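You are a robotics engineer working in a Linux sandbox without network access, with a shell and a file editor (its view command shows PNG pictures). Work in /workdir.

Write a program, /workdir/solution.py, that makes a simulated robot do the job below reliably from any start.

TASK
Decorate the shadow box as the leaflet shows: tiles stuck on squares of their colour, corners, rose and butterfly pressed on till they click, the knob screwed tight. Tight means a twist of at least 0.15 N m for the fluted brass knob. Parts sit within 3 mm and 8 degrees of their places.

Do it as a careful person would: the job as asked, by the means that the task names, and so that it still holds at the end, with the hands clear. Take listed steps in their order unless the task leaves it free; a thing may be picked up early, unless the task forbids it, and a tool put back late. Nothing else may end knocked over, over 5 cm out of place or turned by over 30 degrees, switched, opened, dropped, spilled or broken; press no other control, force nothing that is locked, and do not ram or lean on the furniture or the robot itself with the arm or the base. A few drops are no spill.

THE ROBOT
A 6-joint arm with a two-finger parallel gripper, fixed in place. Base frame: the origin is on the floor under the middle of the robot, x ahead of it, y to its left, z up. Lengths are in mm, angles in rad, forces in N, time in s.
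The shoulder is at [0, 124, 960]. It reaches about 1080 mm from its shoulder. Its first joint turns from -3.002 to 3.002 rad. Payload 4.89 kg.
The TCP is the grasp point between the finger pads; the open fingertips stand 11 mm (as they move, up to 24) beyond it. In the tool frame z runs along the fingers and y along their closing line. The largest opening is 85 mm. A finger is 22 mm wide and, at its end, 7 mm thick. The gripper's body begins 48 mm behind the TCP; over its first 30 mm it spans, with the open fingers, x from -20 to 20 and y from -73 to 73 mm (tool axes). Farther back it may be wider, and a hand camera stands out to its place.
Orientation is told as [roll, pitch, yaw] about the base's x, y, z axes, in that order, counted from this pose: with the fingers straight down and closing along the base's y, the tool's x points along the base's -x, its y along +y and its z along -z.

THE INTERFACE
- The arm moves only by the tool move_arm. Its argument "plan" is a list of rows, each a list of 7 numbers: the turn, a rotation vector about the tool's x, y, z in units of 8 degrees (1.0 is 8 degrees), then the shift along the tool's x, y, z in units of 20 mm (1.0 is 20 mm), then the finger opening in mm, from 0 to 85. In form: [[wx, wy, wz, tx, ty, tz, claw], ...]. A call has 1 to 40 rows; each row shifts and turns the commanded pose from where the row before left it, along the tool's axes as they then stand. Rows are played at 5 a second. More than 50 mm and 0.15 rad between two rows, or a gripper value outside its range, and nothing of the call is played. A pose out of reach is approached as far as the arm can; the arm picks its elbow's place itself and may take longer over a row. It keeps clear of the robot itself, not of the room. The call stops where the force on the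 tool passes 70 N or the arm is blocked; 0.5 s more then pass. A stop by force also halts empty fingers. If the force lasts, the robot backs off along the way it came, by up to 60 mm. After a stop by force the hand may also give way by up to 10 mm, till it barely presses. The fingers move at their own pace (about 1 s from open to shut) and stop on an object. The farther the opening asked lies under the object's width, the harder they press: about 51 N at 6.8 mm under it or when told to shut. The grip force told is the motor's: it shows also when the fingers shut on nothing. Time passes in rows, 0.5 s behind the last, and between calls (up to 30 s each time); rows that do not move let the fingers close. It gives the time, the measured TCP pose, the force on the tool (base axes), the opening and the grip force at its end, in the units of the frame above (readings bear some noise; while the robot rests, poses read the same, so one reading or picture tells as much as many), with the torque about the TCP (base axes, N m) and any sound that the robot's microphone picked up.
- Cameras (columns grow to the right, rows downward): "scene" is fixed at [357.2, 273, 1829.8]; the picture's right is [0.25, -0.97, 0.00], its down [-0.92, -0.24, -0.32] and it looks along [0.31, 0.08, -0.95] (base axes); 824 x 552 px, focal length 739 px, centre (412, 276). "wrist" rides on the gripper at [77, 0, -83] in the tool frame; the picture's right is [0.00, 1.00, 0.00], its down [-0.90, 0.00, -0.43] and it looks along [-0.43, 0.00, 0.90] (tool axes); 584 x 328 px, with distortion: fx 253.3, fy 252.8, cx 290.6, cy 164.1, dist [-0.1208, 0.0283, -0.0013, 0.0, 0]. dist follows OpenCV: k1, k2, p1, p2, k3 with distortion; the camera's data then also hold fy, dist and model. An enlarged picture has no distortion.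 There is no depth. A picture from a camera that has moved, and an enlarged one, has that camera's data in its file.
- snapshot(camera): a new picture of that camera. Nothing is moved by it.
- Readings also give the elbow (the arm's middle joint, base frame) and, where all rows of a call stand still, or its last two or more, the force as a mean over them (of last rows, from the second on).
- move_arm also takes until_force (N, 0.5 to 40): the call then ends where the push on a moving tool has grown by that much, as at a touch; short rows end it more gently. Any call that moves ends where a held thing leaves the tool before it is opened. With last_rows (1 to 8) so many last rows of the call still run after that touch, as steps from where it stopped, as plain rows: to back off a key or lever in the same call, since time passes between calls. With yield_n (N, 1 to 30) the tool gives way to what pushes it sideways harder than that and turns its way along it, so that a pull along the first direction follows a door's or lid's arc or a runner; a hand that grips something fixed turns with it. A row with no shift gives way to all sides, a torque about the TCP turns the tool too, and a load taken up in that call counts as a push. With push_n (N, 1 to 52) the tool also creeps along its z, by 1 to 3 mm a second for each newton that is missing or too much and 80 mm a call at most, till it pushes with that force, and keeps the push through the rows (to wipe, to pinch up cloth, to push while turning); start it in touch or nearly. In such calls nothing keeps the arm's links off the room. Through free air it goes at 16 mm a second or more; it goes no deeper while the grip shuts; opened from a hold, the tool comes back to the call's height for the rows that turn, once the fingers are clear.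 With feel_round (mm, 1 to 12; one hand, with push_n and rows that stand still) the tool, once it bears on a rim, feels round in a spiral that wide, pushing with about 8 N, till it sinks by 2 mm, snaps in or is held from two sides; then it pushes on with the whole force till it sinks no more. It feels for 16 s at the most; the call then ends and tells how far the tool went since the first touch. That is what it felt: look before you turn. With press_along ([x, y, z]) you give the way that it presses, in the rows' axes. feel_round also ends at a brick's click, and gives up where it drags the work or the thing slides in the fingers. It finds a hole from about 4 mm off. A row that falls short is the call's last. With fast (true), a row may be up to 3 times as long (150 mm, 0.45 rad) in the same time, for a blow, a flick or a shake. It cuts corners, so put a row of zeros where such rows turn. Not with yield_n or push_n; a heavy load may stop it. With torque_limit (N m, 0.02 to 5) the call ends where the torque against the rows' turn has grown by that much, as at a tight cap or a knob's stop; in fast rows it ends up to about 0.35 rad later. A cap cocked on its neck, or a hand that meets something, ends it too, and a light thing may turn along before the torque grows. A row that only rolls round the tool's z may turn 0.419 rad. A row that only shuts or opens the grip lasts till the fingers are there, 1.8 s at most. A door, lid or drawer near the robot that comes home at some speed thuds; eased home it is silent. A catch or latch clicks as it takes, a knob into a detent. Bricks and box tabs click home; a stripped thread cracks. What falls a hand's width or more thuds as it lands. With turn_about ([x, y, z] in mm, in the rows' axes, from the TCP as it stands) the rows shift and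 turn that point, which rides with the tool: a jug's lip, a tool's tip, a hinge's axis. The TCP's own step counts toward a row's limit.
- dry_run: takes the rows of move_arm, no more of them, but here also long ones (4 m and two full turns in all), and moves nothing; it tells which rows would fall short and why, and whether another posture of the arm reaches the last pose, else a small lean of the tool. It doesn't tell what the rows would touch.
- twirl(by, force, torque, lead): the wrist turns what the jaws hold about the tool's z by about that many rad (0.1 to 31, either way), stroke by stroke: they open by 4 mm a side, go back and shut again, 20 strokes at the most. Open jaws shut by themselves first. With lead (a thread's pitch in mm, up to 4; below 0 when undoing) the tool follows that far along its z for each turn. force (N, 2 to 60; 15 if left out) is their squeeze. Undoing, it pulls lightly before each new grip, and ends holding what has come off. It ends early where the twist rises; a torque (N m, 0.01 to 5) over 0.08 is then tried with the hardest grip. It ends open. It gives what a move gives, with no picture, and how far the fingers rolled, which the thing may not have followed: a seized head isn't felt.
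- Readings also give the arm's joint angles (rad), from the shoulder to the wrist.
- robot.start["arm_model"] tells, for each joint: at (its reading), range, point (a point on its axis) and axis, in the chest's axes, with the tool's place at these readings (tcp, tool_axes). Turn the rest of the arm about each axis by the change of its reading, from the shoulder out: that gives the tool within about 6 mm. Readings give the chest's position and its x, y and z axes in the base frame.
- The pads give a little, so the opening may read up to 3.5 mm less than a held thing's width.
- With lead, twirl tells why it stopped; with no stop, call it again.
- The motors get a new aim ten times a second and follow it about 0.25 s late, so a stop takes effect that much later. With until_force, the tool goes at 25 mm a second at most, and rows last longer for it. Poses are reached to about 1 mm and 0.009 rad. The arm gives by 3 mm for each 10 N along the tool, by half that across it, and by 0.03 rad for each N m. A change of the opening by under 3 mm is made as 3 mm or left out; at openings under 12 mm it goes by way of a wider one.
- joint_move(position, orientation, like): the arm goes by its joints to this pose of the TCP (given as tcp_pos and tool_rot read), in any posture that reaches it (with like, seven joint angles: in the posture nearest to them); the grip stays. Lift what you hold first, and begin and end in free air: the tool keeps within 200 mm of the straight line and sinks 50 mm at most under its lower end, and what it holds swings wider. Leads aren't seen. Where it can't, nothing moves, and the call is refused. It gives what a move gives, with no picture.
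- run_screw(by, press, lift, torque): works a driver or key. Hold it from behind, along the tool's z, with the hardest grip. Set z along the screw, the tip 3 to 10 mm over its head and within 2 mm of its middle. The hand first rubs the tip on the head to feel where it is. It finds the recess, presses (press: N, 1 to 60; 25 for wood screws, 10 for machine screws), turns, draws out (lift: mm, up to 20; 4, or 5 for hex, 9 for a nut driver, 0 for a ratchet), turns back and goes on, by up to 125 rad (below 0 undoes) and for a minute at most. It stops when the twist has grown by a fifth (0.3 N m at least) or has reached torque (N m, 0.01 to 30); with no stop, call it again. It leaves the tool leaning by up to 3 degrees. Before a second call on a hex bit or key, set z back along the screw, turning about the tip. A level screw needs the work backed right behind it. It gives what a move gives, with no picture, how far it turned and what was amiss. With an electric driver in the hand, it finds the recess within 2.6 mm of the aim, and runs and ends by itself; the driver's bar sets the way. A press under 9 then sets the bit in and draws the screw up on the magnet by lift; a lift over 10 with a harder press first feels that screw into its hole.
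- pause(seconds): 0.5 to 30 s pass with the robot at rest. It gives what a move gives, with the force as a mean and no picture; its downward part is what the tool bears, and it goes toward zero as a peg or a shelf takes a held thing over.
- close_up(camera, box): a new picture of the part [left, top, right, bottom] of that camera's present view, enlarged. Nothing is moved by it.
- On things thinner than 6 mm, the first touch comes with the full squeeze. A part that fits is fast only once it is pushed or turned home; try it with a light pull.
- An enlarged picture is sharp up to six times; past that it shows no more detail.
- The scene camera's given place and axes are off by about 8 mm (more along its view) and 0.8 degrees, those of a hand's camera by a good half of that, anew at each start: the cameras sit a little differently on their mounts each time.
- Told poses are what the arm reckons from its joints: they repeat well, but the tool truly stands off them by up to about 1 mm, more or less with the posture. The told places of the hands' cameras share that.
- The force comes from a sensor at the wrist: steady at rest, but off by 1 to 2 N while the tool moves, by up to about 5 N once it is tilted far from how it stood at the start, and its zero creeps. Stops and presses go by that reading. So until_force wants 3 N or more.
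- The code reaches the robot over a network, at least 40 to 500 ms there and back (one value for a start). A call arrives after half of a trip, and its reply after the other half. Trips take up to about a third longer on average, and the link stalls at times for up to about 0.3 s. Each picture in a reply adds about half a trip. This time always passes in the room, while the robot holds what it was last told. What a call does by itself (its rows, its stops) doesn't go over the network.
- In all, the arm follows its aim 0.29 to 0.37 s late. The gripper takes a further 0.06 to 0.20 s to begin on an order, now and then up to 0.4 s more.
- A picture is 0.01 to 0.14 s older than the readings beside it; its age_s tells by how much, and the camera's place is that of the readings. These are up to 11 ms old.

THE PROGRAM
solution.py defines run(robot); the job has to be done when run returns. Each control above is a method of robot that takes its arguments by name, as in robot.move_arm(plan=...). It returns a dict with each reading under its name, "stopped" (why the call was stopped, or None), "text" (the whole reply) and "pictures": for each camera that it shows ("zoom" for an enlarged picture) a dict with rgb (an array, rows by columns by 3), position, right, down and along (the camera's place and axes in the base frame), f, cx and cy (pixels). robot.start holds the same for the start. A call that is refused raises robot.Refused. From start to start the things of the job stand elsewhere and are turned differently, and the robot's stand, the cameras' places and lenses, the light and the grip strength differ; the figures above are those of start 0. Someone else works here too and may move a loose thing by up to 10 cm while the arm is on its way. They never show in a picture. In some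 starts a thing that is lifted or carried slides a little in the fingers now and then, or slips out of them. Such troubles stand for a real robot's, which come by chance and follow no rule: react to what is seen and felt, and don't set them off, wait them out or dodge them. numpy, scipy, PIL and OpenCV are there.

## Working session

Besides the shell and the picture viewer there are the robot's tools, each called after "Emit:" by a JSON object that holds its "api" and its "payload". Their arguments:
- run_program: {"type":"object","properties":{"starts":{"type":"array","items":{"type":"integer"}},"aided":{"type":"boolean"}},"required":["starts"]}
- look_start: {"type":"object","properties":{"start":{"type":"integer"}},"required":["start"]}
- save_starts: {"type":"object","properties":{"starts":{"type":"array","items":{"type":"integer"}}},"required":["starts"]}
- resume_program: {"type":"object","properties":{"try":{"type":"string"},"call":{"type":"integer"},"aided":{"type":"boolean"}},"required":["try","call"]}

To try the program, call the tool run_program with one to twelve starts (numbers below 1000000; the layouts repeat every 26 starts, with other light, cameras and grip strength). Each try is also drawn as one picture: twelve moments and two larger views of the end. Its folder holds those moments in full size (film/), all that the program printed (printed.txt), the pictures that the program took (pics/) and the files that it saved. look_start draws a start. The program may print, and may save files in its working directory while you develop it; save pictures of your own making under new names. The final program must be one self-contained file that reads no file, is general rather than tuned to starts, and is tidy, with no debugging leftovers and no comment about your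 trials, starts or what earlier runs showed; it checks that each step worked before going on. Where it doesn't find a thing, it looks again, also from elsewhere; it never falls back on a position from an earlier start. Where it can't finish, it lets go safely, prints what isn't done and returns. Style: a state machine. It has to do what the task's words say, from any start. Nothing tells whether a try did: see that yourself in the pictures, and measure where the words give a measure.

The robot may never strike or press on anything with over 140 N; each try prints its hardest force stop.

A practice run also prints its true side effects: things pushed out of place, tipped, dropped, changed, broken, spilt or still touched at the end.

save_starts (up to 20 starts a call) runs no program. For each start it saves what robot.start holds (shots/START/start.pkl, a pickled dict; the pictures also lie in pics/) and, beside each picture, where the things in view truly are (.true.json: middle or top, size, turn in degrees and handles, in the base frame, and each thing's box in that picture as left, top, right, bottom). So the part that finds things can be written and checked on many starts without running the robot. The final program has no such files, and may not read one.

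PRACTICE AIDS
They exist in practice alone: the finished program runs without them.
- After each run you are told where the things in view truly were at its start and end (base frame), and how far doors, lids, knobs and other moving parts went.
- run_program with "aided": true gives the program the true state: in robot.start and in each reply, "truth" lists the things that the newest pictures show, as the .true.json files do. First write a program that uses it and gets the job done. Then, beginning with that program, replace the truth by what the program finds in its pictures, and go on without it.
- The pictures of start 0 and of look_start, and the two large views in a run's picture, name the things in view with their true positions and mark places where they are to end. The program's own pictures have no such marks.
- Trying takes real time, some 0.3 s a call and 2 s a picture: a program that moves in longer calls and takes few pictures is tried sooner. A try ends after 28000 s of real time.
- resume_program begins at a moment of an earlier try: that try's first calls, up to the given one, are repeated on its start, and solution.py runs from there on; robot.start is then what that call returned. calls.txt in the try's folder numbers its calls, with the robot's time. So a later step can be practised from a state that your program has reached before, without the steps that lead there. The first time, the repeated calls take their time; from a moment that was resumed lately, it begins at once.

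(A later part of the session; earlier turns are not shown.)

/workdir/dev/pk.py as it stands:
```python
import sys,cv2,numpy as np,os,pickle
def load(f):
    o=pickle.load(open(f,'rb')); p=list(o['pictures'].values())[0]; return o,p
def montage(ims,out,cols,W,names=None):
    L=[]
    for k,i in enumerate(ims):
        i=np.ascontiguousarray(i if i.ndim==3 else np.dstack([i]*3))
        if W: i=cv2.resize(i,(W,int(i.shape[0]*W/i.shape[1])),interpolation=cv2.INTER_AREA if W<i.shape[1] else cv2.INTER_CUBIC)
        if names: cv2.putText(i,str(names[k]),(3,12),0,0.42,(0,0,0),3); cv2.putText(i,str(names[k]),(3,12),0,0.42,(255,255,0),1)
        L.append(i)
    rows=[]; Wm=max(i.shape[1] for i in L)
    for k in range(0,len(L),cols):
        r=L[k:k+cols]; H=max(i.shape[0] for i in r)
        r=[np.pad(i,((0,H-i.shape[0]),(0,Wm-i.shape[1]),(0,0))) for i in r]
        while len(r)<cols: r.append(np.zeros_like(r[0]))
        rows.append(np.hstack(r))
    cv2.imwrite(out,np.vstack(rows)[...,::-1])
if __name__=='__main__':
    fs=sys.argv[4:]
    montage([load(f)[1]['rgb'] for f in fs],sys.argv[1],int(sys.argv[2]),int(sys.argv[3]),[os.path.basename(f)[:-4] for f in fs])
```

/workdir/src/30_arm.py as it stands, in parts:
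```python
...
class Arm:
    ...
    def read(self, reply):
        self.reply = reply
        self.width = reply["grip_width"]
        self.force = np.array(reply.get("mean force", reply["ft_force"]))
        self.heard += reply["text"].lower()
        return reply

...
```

```bash
cd /workdir && ls . src dev runs && cat src/10_geometry.py src/20_kit.py src/30_arm.py
```

```text
.:
dev
pics
runs
shots
solution.py
src
start0
tmp

dev:
ba.py
base.py
boxm.py
collect.py
lib.py
mont.py
pk.py
t1.py

runs:
002_start1
004_start0
005_start0
006_start0
007_start26
007_start28
008_start105
008_start108
008_start110
008_start115
008_start117
008_start119
008_start128
009_start52
009_start54
009_start61
009_start63
009_start65
009_start73

src:
10_geometry.py
20_kit.py
30_arm.py
40_pictures.py
50_finding.py
70_terrain.py
import cv2
import numpy as np
from scipy import ndimage
from scipy.optimize import least_squares
from scipy.spatial import cKDTree
from scipy.spatial.transform import Rotation

UP = np.array([0.0, 0.0, 1.0])


class Setback(Exception):
    """A step did not work out; the state machine decides what to do next."""


# ---------------------------------------------------------------- geometry

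def unit(v):
    v = np.asarray(v, float)
    return v / np.maximum(np.linalg.norm(v, axis=-1, keepdims=True), 1e-12)


def wrap(angle, period=2 * np.pi):
    return (angle + period / 2) % period - period / 2


def heading(angle):
    return np.array([np.cos(angle), np.sin(angle), 0.0])


def rotation(vector):
    return cv2.Rodrigues(np.asarray(vector, float))[0]


def rotation_vector(matrix):
    return Rotation.from_matrix(matrix).as_rotvec()


def angle_between(a, b):
    return float(np.arccos(np.clip(unit(a) @ unit(b), -1, 1)))


def swing(a, b):
    """The smallest rotation that takes direction a to direction b."""
    return rotation(unit(np.cross(a, b)) * angle_between(a, b))


def frame(origin=(0, 0, 0), axes=None, yaw=0.0):
    pose = np.eye(4)
    pose[:3, :3] = rotation(UP * yaw) if axes is None else axes
    pose[:3, 3] = origin
    return pose


def inverse(pose):
    return frame(-pose[:3, :3].T @ pose[:3, 3], pose[:3, :3].T)


def apply(pose, points):
    return np.asarray(points, float) @ pose[:3, :3].T + pose[:3, 3]


def shifted(pose, offset):
    return frame(pose[:3, 3] + offset, pose[:3, :3])


def nudged(pose, step):
    """The pose shifted by step[:3] and turned about its origin by step[3:]."""
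    return frame(pose[:3, 3] + step[:3], rotation(step[3:]) @ pose[:3, :3])


def difference(pose, other):
    """The step that nudges other onto pose."""
    return np.r_[pose[:3, 3] - other[:3, 3], rotation_vector(pose[:3, :3] @ other[:3, :3].T)]


def yaw_of(pose):
    return float(np.arctan2(pose[1, 0], pose[0, 0]))


def tilt_of(pose):
    return angle_between(pose[:3, 2], UP)


def grid(*axes):
    return np.stack(np.meshgrid(*axes, indexing="ij"), -1).reshape(-1, len(axes)).astype(float)


# ---------------------------------------------------------------- the kit

def rectangle(half_x, half_y=None):
    return np.array([[1, 1], [-1, 1], [-1, -1], [1, -1]]) * [half_x, half_y or half_x]


def circle(radius, count=36):
    angles = np.arange(count) * 2 * np.pi / count
    return radius * np.c_[np.cos(angles), np.sin(angles)]


BOX_HALF, BOX_OPENING, BOX_HEIGHT = 127.0, 79.0, 36.0
BOARD_HALF, BOARD_APART, BOARD_HEIGHT = (140.0, 100.0), 280.0, 8.0
SQUARES = np.array([(-103, y) for y in range(-60, 61, 30)] + [(x, -103) for x in range(-60, 61, 30)], float)


# ---------------------------------------------------------------- the arm

TIP = 24.0
ROW_TURN = np.radians(8)
ROW_SHIFT = 20.0
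MAX_ROWS = 40
MOUNT = frame((76.9, 0, -83), np.array([[0, -0.9028, -0.4301], [1, 0, 0], [0, -0.4301, 0.9028]]))


def tip_length(opening):
    """How far the fingertips stand beyond the TCP."""
    return float(np.interp(opening, [0, 13, 22, 28, 34, 45, 60, 85],
                           [23.8, 24.2, 24.1, 23.8, 23.3, 22.0, 19.1, 10.9]))


class Kinematics:
    """Closed-form posture of the arm, elbow up, from the robot's own arm model."""

    def __init__(self, start):
        model = start["arm_model"]
        points = np.array(model["point"]) + start["chest position"]
        tcp = np.array(model["tcp"]) + start["chest position"]
        side, link, along = (np.array(model["axis"][k]) for k in (1, 5, 6))
        self.base = points[0]
        self.offset = (points[5] - points[0]) @ side
        self.wrist_width = (points[5] - points[4]) @ side
        self.upper, self.fore = (np.linalg.norm(np.cross(points[k + 1] - points[k], side))
                                 for k in (2, 3))
        self.wrist_link = abs((points[6] - points[5]) @ link)
        self.hand = (tcp - points[5]) @ along
        self.max_roll = model["range"][6][1] - 0.06

    def outward(self, point):
        return unit((np.asarray(point) - self.base) * [1, 1, 0])

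    def _wrist(self, tcp, along):
        centre = tcp - self.hand * along
        x, y = centre[:2] - self.base[:2]
        swivel = np.arctan2(y, x) - np.arcsin(min(1.0, self.offset / np.hypot(x, y)))
        side = heading(swivel + np.pi / 2)
        return centre, side, unit(np.cross(along, side))

    def roll(self, pose):
        """The angle of the last joint: 0 with the camera on the robot's side."""
        link = self._wrist(pose[:3, 3], pose[:3, 2])[2]
        return float(np.arctan2(link @ pose[:3, 1], -link @ pose[:3, 0]))

    def pose(self, tcp, along, roll):
        x = rotation(along * roll) @ -self._wrist(tcp, along)[2]
        return frame(tcp, np.column_stack([x, np.cross(along, x), along]))

    def _forearm_end(self, pose):
        centre, side, link = self._wrist(pose[:3, 3], pose[:3, 2])
        knee = centre - self.wrist_link * link
        return centre, knee, side, knee - self.offset * side - self.base

    def slack(self, pose):
        """How much farther the arm could stretch."""
        return self.upper + self.fore - np.linalg.norm(self._forearm_end(pose)[3])

    def reaches(self, pose, margin=4.0):
        _, _, side, span = self._forearm_end(pose)
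        return (self.slack(pose) >= margin and span @ np.cross(side, UP) > 150
                and abs(side @ pose[:3, 2]) < 0.9 and abs(self.roll(pose)) <= self.max_roll)

    def links(self, pose):
        """Points along the wrist and the near half of the forearm."""
        centre, knee, side, span = self._forearm_end(pose)
        end = knee - self.wrist_width * side
        return np.array([centre, centre - 70 * -pose[:3, 2], knee, (knee + end) / 2, end,
                         end - 30 * side, end - 100 * unit(span), end - 200 * unit(span)])

    def between(self, start, end, step, turn=0.14, roll_step=0.14):
        """Poses that lead the fingertips straight from start to end within the joints' ranges."""
        tips = [apply(pose, (0, 0, TIP)) for pose in (start, end)]
        rolls = [self.roll(start), self.roll(end)]

        def at(share):
            along = unit(start[:3, 2] * (1 - share) + end[:3, 2] * share)
            tip = tips[0] * (1 - share) + tips[1] * share
            return self.pose(tip - TIP * along, along, rolls[0] * (1 - share) + rolls[1] * share)

        probes = [at(share) for share in np.linspace(0, 1, 7)]
        steps = np.array([difference(b, a) for a, b in zip(probes, probes[1:])])
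        count = 6 * max(np.linalg.norm(steps[:, :3], axis=1).max() / step,
                        np.linalg.norm(steps[:, 3:], axis=1).max() / turn)
        count = max(1, int(np.ceil(count)))
        return [at((k + 1) / count) for k in range(count)]


class Arm:
    """Moves the tool to poses in the base frame and keeps the latest readings."""

    def __init__(self, robot):
        self.robot = robot
        self.kinematics = Kinematics(robot.start)
        self.bias = np.zeros(3)
        self.bias_samples = 0
        self.heard = ""
        self.read(robot.start)
        self.aim = self.pose
        self.claw = min(85.0, self.width)

    def read(self, reply):
        self.reply = reply
        self.width = reply["grip_width"]
        self.force = np.array(reply.get("mean force", reply["ft_force"]))
        self.heard += reply["text"].lower()
        return reply

    @property
    def pose(self):
        axes = Rotation.from_euler("xyz", self.reply["tool_rot"]).as_matrix() @ np.diag([-1, 1, -1])
        return frame(self.bias + self.reply["tcp_pos"], axes)

    def agree_with(self, pose):
        """Brings the TCP readings into line with the pose that the hand camera's data give."""
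        self.bias_samples = min(self.bias_samples + 1, 12)
        change = (pose[:3, 3] - self.pose[:3, 3]) / self.bias_samples
        self.bias = self.bias + change
        self.aim = shifted(self.aim, change)

    def play(self, poses, **options):
        """Plays one row for each pose; tells why the arm stopped early, if it did."""
        for first in range(0, len(poses), MAX_ROWS):
            chain = [self.aim] + poses[first:first + MAX_ROWS]
            steps = [inverse(a) @ b for a, b in zip(chain, chain[1:])]
            rows = [np.r_[rotation_vector(s[:3, :3]) / ROW_TURN, s[:3, 3] / ROW_SHIFT, self.claw]
                    for s in steps]
            stopped = self.read(self.robot.move_arm(plan=np.round(rows, 6).tolist(), **options))["stopped"]
            self.aim = chain[-1]
            if stopped or "push_n" in options:
                self.aim = self.pose
                return stopped
        return None

    def move(self, *waypoints, step=42.0):
        """Goes through free air and comes to rest at the last waypoint."""
        poses = []
        for start, end in zip((self.aim,) + waypoints, waypoints):
            poses += self.kinematics.between(start, end, step)
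        stopped = self.play(poses + [poses[-1]] * 2)
        error = difference(self.pose, self.aim)
        if stopped or np.linalg.norm(error[:3]) > 8 or np.linalg.norm(error[3:]) > 0.06:
            self.aim = self.pose
            raise Setback(f"the arm did not get there ({stopped or 'it fell short'})")
        self.aim = nudged(self.aim, error * 0.5)

    def rest(self, rows=2, **options):
        return self.play([self.aim] * rows, **options)

    def grip(self, opening):
        self.claw = float(np.clip(opening, 0, 85))
        self.rest()
```

```bash
cd /workdir && cat src/40_pictures.py src/50_finding.py src/70_terrain.py dev/lib.py dev/collect.py
```

```text
# ---------------------------------------------------------------- pictures

class Picture:
    """A picture without distortion, and the pose of the camera that took it."""

    def __init__(self, data, correction=np.eye(4), white=(1, 1, 1)):
        u, _, v = np.linalg.svd(np.column_stack([data["right"], data["down"], data["along"]]))
        self.told = frame(data["position"], u @ v)
        self.pose = self.told @ correction
        self.f = data["f"]
        self.centre = np.array([data["cx"], data["cy"]])
        self.rgb = np.asarray(data["rgb"], np.float32) / np.float32(white)

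    @property
    def tool(self):
        return self.told @ inverse(MOUNT)

    def project(self, points):
        local = apply(inverse(self.pose), points)
        return self.f * local[..., :2] / np.maximum(local[..., 2:], 1.0) + self.centre

    def rays(self, pixels):
        flat = (np.asarray(pixels, float) - self.centre) / self.f
        return unit(np.concatenate([flat, np.ones_like(flat[..., :1])], -1)) @ self.pose[:3, :3].T

    def at_height(self, pixels, height):
        rays = self.rays(pixels)
        return self.pose[:3, 3] + rays * (height - self.pose[2, 3]) / rays[..., 2:]

    def scale_at(self, point):
        """Pixels for each millimetre."""
        return self.f / apply(inverse(self.pose), point)[2]

    def shows(self, pixels, margin=0):
        size = np.array(self.rgb.shape[1::-1])
        return np.all((pixels >= margin) & (pixels <= size - 1 - margin), axis=-1)

    def plan_view(self, image, plane, half, cell):
        """An image of this picture laid on a plane (rows along its x); zero outside the picture."""
        ticks = np.arange(-round(half / cell), round(half / cell) + 1) * cell
        pixels = self.project(apply(plane, grid(ticks, ticks, [0]))).reshape(len(ticks), -1, 2)
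        smooth = blur(image, 0.4 * cell * abs(self.scale_at(plane[:3, 3])))
        return sample(smooth, pixels) * self.shows(pixels)


def blur(image, sigma):
    return cv2.GaussianBlur(image, (0, 0), float(np.clip(sigma, 0.3, 30)))


def sample(image, pixels):
    pixels = np.clip(pixels, -9999, 9999).astype(np.float32)
    return cv2.remap(image, pixels[..., 0], pixels[..., 1], cv2.INTER_LINEAR,
                     borderMode=cv2.BORDER_REPLICATE)


class HandCamera:
    def __init__(self, robot, arm):
        self.robot = robot
        self.arm = arm
        self.lens = robot.start["pictures"]["wrist"]
        self.correction = np.eye(4)
        self.white = np.ones(3)

    def look(self, point, radius):
        """An enlarged picture that holds a ball of this radius round the point."""
        lens = self.lens
        size = np.array(lens["rgb"].shape[1::-1], float)
        local = apply(inverse(self.arm.pose @ MOUNT @ self.correction), point)
        flat = local[:2] / local[2]
        r2 = flat @ flat
        middle = [lens["cx"], lens["cy"]] + lens["f"] * flat * (
            1 + lens["dist"][0] * r2 + lens["dist"][1] * r2 * r2)
        half = size / size[1] * np.clip(lens["f"] * radius / local[2], size[1] / 12, size[1] / 2)
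        middle = np.clip(middle, half, size - half)
        box = np.clip(np.r_[middle - half, middle + half], 0, np.r_[size, size])
        reply = self.robot.close_up(camera="wrist", box=box.tolist())
        picture = Picture(reply["pictures"]["zoom"], self.correction, self.white)
        self.arm.agree_with(picture.tool)
        return picture


# ---------------------------------------------------------------- finding things

def ramp(value, zero, one):
    return np.clip((value - zero) / (one - zero), 0, 1)


def chroma(rgb, sigma=0.8):
    """How much redder and how much bluer than green each pixel is, as logarithms."""
    logs = np.log(blur(rgb, sigma) + 3)
    return logs[..., 0] - logs[..., 1], logs[..., 2] - logs[..., 1]


def colour_score(picture, colour):
    """For each pixel, from 0 to 1, how much it looks like this material."""
    red, blue = chroma(picture.rgb)
    if colour == "teal":
        return ramp(-red, 0.12, 0.26) * ramp(blue - 0.3 * red, -0.05, 0.03)
    if colour == "pink":
        return ramp(red, 0.06, 0.16) * ramp(blue + 0.45 * red, -0.04, 0.06) * ramp(red - blue, -0.05, 0.05)
    if colour == "purple":
        return ramp(blue - np.maximum(red, 0), 0.08, 0.26)
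    if colour == "copper":
        return ramp(red + 0.5 * blue, 0.14, 0.26) * ramp(-blue, 0.05, 0.2)
    if colour == "brass":
        return ramp(-blue - 1.9 * red, 0.0, 0.2) * ramp(-blue, 0.28, 0.48) * ramp(red, -0.02, 0.06)
    if colour == "wood":
        return ramp(red, 0.06, 0.18) * ramp(-blue, 0.08, 0.22)
    if colour == "white":
        return ramp(picture.rgb[..., 2] / np.percentile(picture.rgb[..., 2], 99), 0.6, 0.85)
    raise ValueError(colour)


def match(plan, plane, cell, outlines, rim, yaws, count=1, apart=20.0):
    """Places where a plan view is high inside the outlines and low just round them, best first."""
    reach = int((max(np.linalg.norm(o, axis=1).max() for o in outlines) + rim) / cell) + 2
    best = np.full(plan.shape, -np.inf, np.float32)
    best_yaw = np.zeros(plan.shape, np.float32)
    for yaw in yaws:
        inside = np.zeros((2 * reach + 1,) * 2, np.uint8)
        turned = [(o @ rotation(UP * yaw)[:2, :2].T / cell + reach)[:, ::-1] for o in outlines]
        cv2.fillPoly(inside, [np.int32(np.round(o * 16)) for o in turned], 1, shift=4)
        around = (inside == 0) & (ndimage.distance_transform_edt(inside == 0) <= rim / cell)
        kernel = np.float32(inside / inside.sum() - around / around.sum())
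        value = cv2.filter2D(np.float32(plan), -1, kernel, borderType=cv2.BORDER_CONSTANT)
        best_yaw[value > best] = yaw
        best = np.maximum(best, value)
    found = []
    for _ in range(count):
        row, column = np.unravel_index(np.argmax(best), best.shape)
        place = np.r_[(np.array([row, column]) - plan.shape[0] // 2) * cell, 0]
        found.append((float(best[row, column]), plane @ frame(place, yaw=best_yaw[row, column])))
        cv2.circle(best, (int(column), int(row)), int(apart / cell), -1.0, -1)
    return found


def find_frame(picture, plane, half, yaws):
    """The box's white square frame, near a plane at the height of its top."""
    plan = picture.plan_view(colour_score(picture, "white"), plane, half, 4.0)
    return match(plan, plane, 4.0, [rectangle(BOX_HALF), rectangle(BOX_OPENING)], 14, yaws)[0]


def find_boards(picture, plane, half, cell, yaws, sides=(-1, 1)):
    """The boards on the wooden top; plane lies midway between them, its x away from the robot."""
    plan = picture.plan_view(-colour_score(picture, "wood"), plane, half, cell)
    outlines = [rectangle(*BOARD_HALF) + (0, side * BOARD_APART) for side in sides]
    return match(plan, plane, cell, outlines, 10, yaws)[0]


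def find_dots(picture, centre):
    """The dots in the box's printed squares: their numbers, pixels and colours."""
    cell, half = 0.5, 260
    plane = frame(centre)
    red = picture.plan_view(chroma(picture.rgb)[0], plane, half, cell)
    light = picture.plan_view(picture.rgb[..., :2].mean(2), plane, half, cell)
    blob = np.log((blur(light, 5 / cell) + 5) / (blur(light, 2 / cell) + 5))
    peaks = np.argwhere((blob == cv2.dilate(blob, np.ones((25, 25)))) & (blob > 0.1) & (abs(red) > 0.2))
    peaks = peaks[np.all((peaks > 20) & (peaks < len(light) - 20), axis=1)]
    peaks = peaks[np.argsort(-(blob * abs(red))[tuple(peaks.T)])[:60]]
    spots, pattern = peaks @ [cell, 1j * cell], SQUARES @ [1, 1j]
    best = (0, [], [])
    for i, j in np.argwhere(abs(abs(spots[:, None] - spots) / 60 - 1) < 0.25):
        for first in (0, 2, 5, 7):
            similarity = (spots[j] - spots[i]) / (pattern[first + 2] - pattern[first])
            misses = abs((spots[i] + (pattern - pattern[first]) * similarity)[:, None] - spots)
            hits = np.flatnonzero(misses.min(1) < 3.5)
            best = max(best, (len(hits) - misses.min(1)[hits].mean() / 4, hits, misses.argmin(1)[hits]),
                       key=lambda option: option[0])
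    if len(best[1]) < 8:
        return []
    dots = []
    offsets = grid(np.arange(-9, 9.1, 0.3), np.arange(-9, 9.1, 0.3), [0])
    radius = np.linalg.norm(offsets, axis=1)
    for number, peak in zip(best[1], peaks[best[2]]):
        point = centre + np.r_[peak * cell - half, 0]
        for _ in range(3):
            patch = sample(picture.rgb, picture.project(point + offsets)[None])[0, :, :2].mean(1)
            paper, ink = np.median(patch[(radius > 6.5) & (radius < 9)]), np.median(patch[radius < 2])
            weight = ramp((paper - patch) / max(paper - ink, 1), 0.2, 0.8) * (radius < 6.5) + 1e-9
            point = point + weight @ offsets / weight.sum()
        if patch[(radius > 6.5) & (radius < 8)].min() > (paper + ink) / 2:
            dots.append((number, picture.project(point), "pink" if red[tuple(peak)] > 0 else "teal"))
    return dots


def calibrate(views, height):
    """The hand camera's true seat and the box's pose, from pictures of the dots."""
    squares = np.c_[SQUARES, np.zeros(len(SQUARES))]
    seen = [(picture, squares[[d[0] for d in dots]], np.array([d[1] for d in dots]))
            for picture, dots in views]
    picture, model, pixels = seen[0]
    spots, pattern = picture.at_height(pixels, height)[:, :2] @ [1, 1j], model[:, :2] @ [1, 1j]
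    similarity, middle = np.linalg.lstsq(np.c_[pattern, np.ones(len(model))], spots, rcond=None)[0]

    def misses(x):
        box = frame(x[6:9], yaw=x[9])
        parts = [x[:3] / 6 * 0.3, x[3:6] / 0.01 * 0.3]
        for picture, model, pixels in seen:
            picture.pose = picture.told @ nudged(np.eye(4), x[:6])
            parts.append((picture.project(apply(box, model)) - pixels).ravel())
        return np.concatenate(parts)

    guess = np.r_[np.zeros(6), middle.real, middle.imag, height, np.angle(similarity)]
    x = least_squares(misses, guess, x_scale="jac").x
    return nudged(np.eye(4), x[:6]), frame(x[6:9], yaw=x[9]), float(np.sqrt(np.mean(misses(x)[6:] ** 2)))


# ---------------------------------------------------------------- keeping clear

def ball(radius):
    directions = grid(*[(-1, 0, 1)] * 3)
    return radius * unit(directions[directions.any(1)])


def hand_points(opening):
    """Points round the gripper and its camera, and how much room each is to have beneath it."""
    tip, inner = tip_length(opening), opening / 2
    tips = grid(np.linspace(-11.5, 11.5, 7), [inner, inner + 4, inner + 8.5], [tip])
    finger = np.vstack([grid([-13, 0, 13], [inner, inner + 15], [tip - 15]),
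                        grid([-16, 0, 16], [inner + 10, inner + 28], [tip - 36])])
    body = np.vstack([grid([-22, 22], [0, 30, 55 + opening / 4], [-45]),
                      grid([-40, 0, 40], [0, 40, 72], [-80]),
                      ball(28) + (82, 0, -93), ball(28) + (-52, 0, -120)])
    points = np.vstack([tips, finger, body])
    room = np.repeat([0.8, 2.0, 5.0], [len(tips), len(finger), len(body)])
    return np.vstack([points, points * [1, -1, 1]]), np.r_[room, room]


class Terrain:
    """A map, in 1 mm cells, of how high things stand on the table."""

    CORNER = np.array([-320, -720])

    def __init__(self, desk):
        self.desk = desk
        self.cells = np.full((800, 1440), desk[2, 3], np.float32)

    def index(self, points):
        return np.int32(np.round(apply(inverse(self.desk), points)[..., :2] - self.CORNER))

    def add(self, pose, outlines, height, grow=0):
        """Raises the ground within outlines (given in the pose's xy plane) to a height."""
        polygons = [self.index(apply(pose, np.c_[o, np.zeros(len(o))]))[:, ::-1] for o in outlines]
        low = np.maximum(np.vstack(polygons).min(0) - grow - 1, 0)
        high = np.maximum(np.vstack(polygons).max(0) + grow + 2, 0)
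        window = self.cells[low[1]:high[1], low[0]:high[0]]
        if window.size:
            mask = np.zeros(window.shape, np.uint8)
            polygons = [np.int32(p - low) for p in polygons]
            cv2.fillPoly(mask, polygons, 1)
            cv2.polylines(mask, polygons, True, 1, 2 * grow + 1)
            window[(mask > 0) & (window < height)] = height

    def height(self, points):
        index = np.clip(self.index(points), 0, np.array(self.cells.shape) - 1)
        return self.cells[index[..., 0], index[..., 1]]

    def room(self, points):
        return points[..., 2] - self.height(points)


import glob,sys,pickle,time,json
sys.path.insert(0,'/workdir/dev')
from pk import montage,load
for _f in sorted(glob.glob('/workdir/src/*.py')): exec(compile(open(_f).read(),_f,'exec'))
np.set_printoptions(precision=2,suppress=True,linewidth=170)
import pickle
def pack(p): return dict(position=p.told[:3,3],right=p.told[:3,0],down=p.told[:3,1],along=p.told[:3,2],f=p.f,cx=p.centre[0],cy=p.centre[1],rgb=np.uint8(np.round(p.rgb)))
def run(robot):
    arm=Arm(robot); cam=HandCamera(robot,arm); K=arm.kinematics
    sc=Picture(robot.start['pictures']['scene'])
    c=find_frame(sc,frame([500,0,766]),900,np.radians(np.arange(0,90,5)))[1][:3,3]
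    D=find_boards(sc,frame(c-UP*28,yaw=np.arctan2(c[1],c[0]-60)),560,4.0,np.radians(np.arange(-80,80,2)))[1]
    pics={}
    def view(name,P,dist,roll,lean,radius,off=(0,0),sides=(0,)):
        for extra in np.arange(0,0.9,0.05):
            o=K.outward(P); along=unit(-UP+o*np.tan(lean[0]+extra)+np.cross(UP,o)*np.tan(lean[1]))
            T=K.pose(P+UP*200,along,roll if extra<0.16 or dist>400 else 2.75)
            T=shifted(T,P-apply(T@MOUNT@cam.correction,unit([off[0],off[1],1])*dist))
            Ts=[shifted(T,T[:3,1]*s) for s in sides]
            if all(K.reaches(t) for t in Ts): break
        out=[]
        for i,t in enumerate(Ts):
            arm.move(t); p=cam.look(P,radius); pics[f'{name}_{i}']=dict(pack(p),aim=P); out.append(p)
        return out
    V=[]
    for i,(roll,lean,d,off) in enumerate([(0,(0,0),300,(0.35,-0.2)),(0,(0.4,0),290,(-0.3,-0.2)),(-1.5,(0,0.3),290,(0,-0.2)),(0,(-0.3,0),330,(0,-0.2)),(1.5,(0,-0.3),290,(0,-0.2)),(2.7,(0.2,0),290,(0,-0.2))]):
        p=view(f'cal{i}',c,d,roll,lean,145,off)[0]; d=find_dots(p,c)
        if d: V.append((p,d))
    cam.correction,B,e=calibrate(V,766)
    view('right',apply(D,[0,-280,0]),480,0,(0.2,0),200,(0,-0.2))
    L=view('left',apply(D,[0,320,0]),480,0,(0.2,0),200,(0,-0.2))[0]
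    T=robot.start['truth']; todo=[]
    for col,r,h in (('purple',15,8),('copper',20,2),('brass',15,18)):
        pl=shifted(D@frame([-20,320,0]),UP*h); plan=L.plan_view(colour_score(L,col),pl,170,1.5); plan[-12:]=0
        todo.append((col,match(plan,pl,1.5,[circle(r)],6,[0])[0][1][:3,3],42))
    todo+=[(f'corner{i}',np.array(t['centre']),45) for i,t in enumerate(T) if 'corner' in t['name']]
    todo+=[('trim',np.array(t['centre']),72) for i,t in enumerate(T) if 'trim' in t['name']]
    tl=sorted([t for t in T if 'pearl' in t['name']],key=lambda t:-t['tilt']-t['centre'][0]*0.01)
    todo+=[(t['name'][:4]+str(T.index(t)),np.array(t['centre']),30) for t in tl[:4]]
    for n,P,r in todo: view(n,P,240 if r<70 else 290,0,(0,0),r,(0,-0.03 if r<70 else -0.1),(-60,60))
    pickle.dump(dict(pics=pics,start=robot.start,C=cam.correction,B=B,D=D),open('data.pkl','wb'))
```

```bash
cd /workdir && cat dev/pk.py && cat > dev/v1.py <<'E'
exec(open('/workdir/dev/lib.py').read())
ims=[];names=[]
for s in (52,54,65,73,63,61):
    d=pickle.load(open(f'runs/009_start{s}/data.pkl','rb'))
    for k in ('purple_0','copper_0','brass_0','trim_0'):
        ims.append(d['pics'][k]['rgb']);names.append(f'{s} {k}')
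montage(ims,'tmp/a.png',4,480,names)
E
python dev/v1.py
```

```text
import sys,cv2,numpy as np,os,pickle
def load(f):
    o=pickle.load(open(f,'rb')); p=list(o['pictures'].values())[0]; return o,p
def montage(ims,out,cols,W,names=None):
    L=[]
    for k,i in enumerate(ims):
        i=np.ascontiguousarray(i if i.ndim==3 else np.dstack([i]*3))
        if W: i=cv2.resize(i,(W,int(i.shape[0]*W/i.shape[1])),interpolation=cv2.INTER_AREA if W<i.shape[1] else cv2.INTER_CUBIC)
        if names: cv2.putText(i,str(names[k]),(3,12),0,0.42,(0,0,0),3); cv2.putText(i,str(names[k]),(3,12),0,0.42,(255,255,0),1)
        L.append(i)
    rows=[]; Wm=max(i.shape[1] for i in L)
    for k in range(0,len(L),cols):
        r=L[k:k+cols]; H=max(i.shape[0] for i in r)
        r=[np.pad(i,((0,H-i.shape[0]),(0,Wm-i.shape[1]),(0,0))) for i in r]
        while len(r)<cols: r.append(np.zeros_like(r[0]))
        rows.append(np.hstack(r))
    cv2.imwrite(out,np.vstack(rows)[...,::-1])
if __name__=='__main__':
    fs=sys.argv[4:]
    montage([load(f)[1]['rgb'] for f in fs],sys.argv[1],int(sys.argv[2]),int(sys.argv[3]),[os.path.basename(f)[:-4] for f in fs])
```

View /workdir/tmp/a.png

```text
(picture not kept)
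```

View /workdir/start0/pics/000_scene.png

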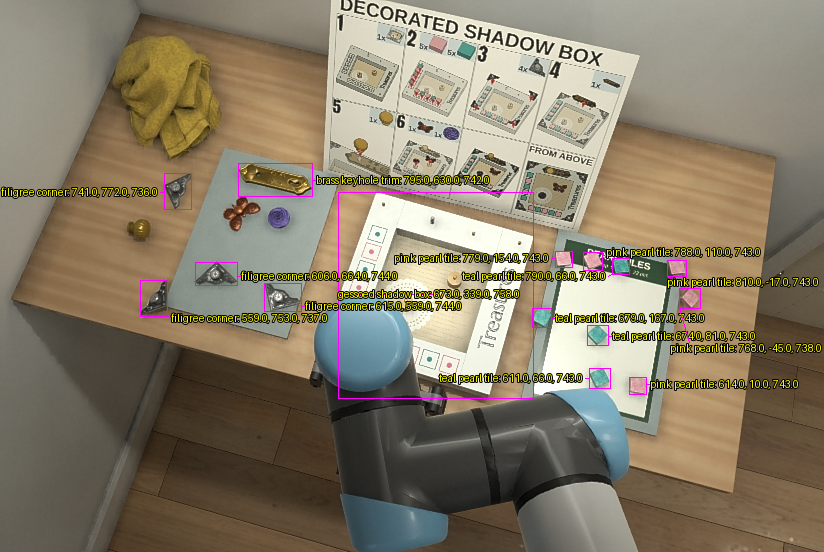

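```bash
cd /workdir && cat > dev/v1.py <<'E'
exec(open('/workdir/dev/lib.py').read())
ims=[];names=[]
for s in (52,54,65,73,63,61):
    d=pickle.load(open(f'runs/009_start{s}/data.pkl','rb'))
    for k in d['pics']:
      if k.startswith('corner') and k.endswith('_0'):
        ims.append(d['pics'][k]['rgb']);names.append(f'{s} {k}')
montage(ims,'tmp/a.png',4,440,names)
for t in d['start']['truth']: print(t)
E
python dev/v1.py | cut -c1-260
```

```text
{'name': 'gessoed shadow box', 'centre': [510.0, 459.0, 758.0], 'size': [254.0, 254.0, 56.0], 'yaw': -86.0, 'tilt': 0, 'foot_top_z': [730.0, 786.0]}
{'name': 'teal pearl tile', 'centre': [584.0, 254.0, 743.0], 'size': [22.0, 22.0, 9.0], 'yaw': 15.0, 'tilt': 0, 'foot_top_z': [739.0, 748.0]}
{'name': 'pink pearl tile', 'centre': [502.0, 249.0, 743.0], 'size': [22.0, 22.0, 9.0], 'yaw': -174.0, 'tilt': 0, 'foot_top_z': [739.0, 748.0]}
{'name': 'teal pearl tile', 'centre': [706.0, 161.0, 734.0], 'size': [22.0, 22.0, 9.0], 'yaw': 76.0, 'tilt': 0, 'foot_top_z': [730.0, 739.0]}
{'name': 'pink pearl tile', 'centre': [531.0, 153.0, 743.0], 'size': [22.0, 22.0, 9.0], 'yaw': 47.0, 'tilt': 0, 'foot_top_z': [739.0, 748.0]}
{'name': 'teal pearl tile', 'centre': [578.0, 82.0, 743.0], 'size': [22.0, 22.0, 9.0], 'yaw': 44.0, 'tilt': 0, 'foot_top_z': [739.0, 748.0]}
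{'name': 'pink pearl tile', 'centre': [447.0, 207.0, 743.0], 'size': [22.0, 22.0, 9.0], 'yaw': -171.0, 'tilt': 0, 'foot_top_z': [739.0, 748.0]}
{'name': 'teal pearl tile', 'centre': [401.0, 242.0, 742.0], 'size': [22.0, 22.0, 9.0], 'yaw': -1.0, 'tilt': 0, 'foot_top_z': [738.0, 747.0]}
{'name': 'pink pearl tile', 'centre': [410.0, 111.0, 743.0], 'size': [22.0, 22.0, 9.0], 'yaw': -56.0, 'tilt': 0, 'foot_top_z': [739.0, 748.0]}
{'name': 'teal pearl tile', 'centre': [606.0, 171.0, 743.0], 'size': [22.0, 22.0, 9.0], 'yaw': 75.0, 'tilt': 0, 'foot_top_z': [739.0, 748.0]}
{'name': 'pink pearl tile', 'centre': [650.0, 88.0, 743.0], 'size': [22.0, 22.0, 9.0], 'yaw': -114.0, 'tilt': 0, 'foot_top_z': [739.0, 748.0]}
{'name': 'filigree corner', 'centre': [595.0, 681.0, 744.0], 'size': [46.0, 46.0, 12.0], 'yaw': -55.0, 'tilt': 0, 'foot_top_z': [738.0, 750.0]}
{'name': 'filigree corner', 'centre': [439.0, 727.0, 744.0], 'size': [46.0, 46.0, 12.0], 'yaw': 0.0, 'tilt': 0, 'foot_top_z': [738.0, 750.0]}
{'name': 'filigree corner', 'centre': [430.0, 869.0, 736.0], 'size': [46.0, 46.0, 12.0], 'yaw': 152.0, 'tilt': 0, 'foot_top_z': [730.0, 742.0]}
{'name': 'filigree corner', 'centre': [510.0, 731.0, 744.0], 'size': [46.0, 46.0, 12.0], 'yaw': -171.0, 'tilt': 0, 'foot_top_z': [738.0, 750.0]}
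{'name': 'brass keyhole trim', 'centre': [723.0, 753.0, 739.0], 'size': [124.0, 34.0, 8.0], 'yaw': 3.0, 'tilt': 4, 'foot_top_z': [730.0, 747.0]}
```

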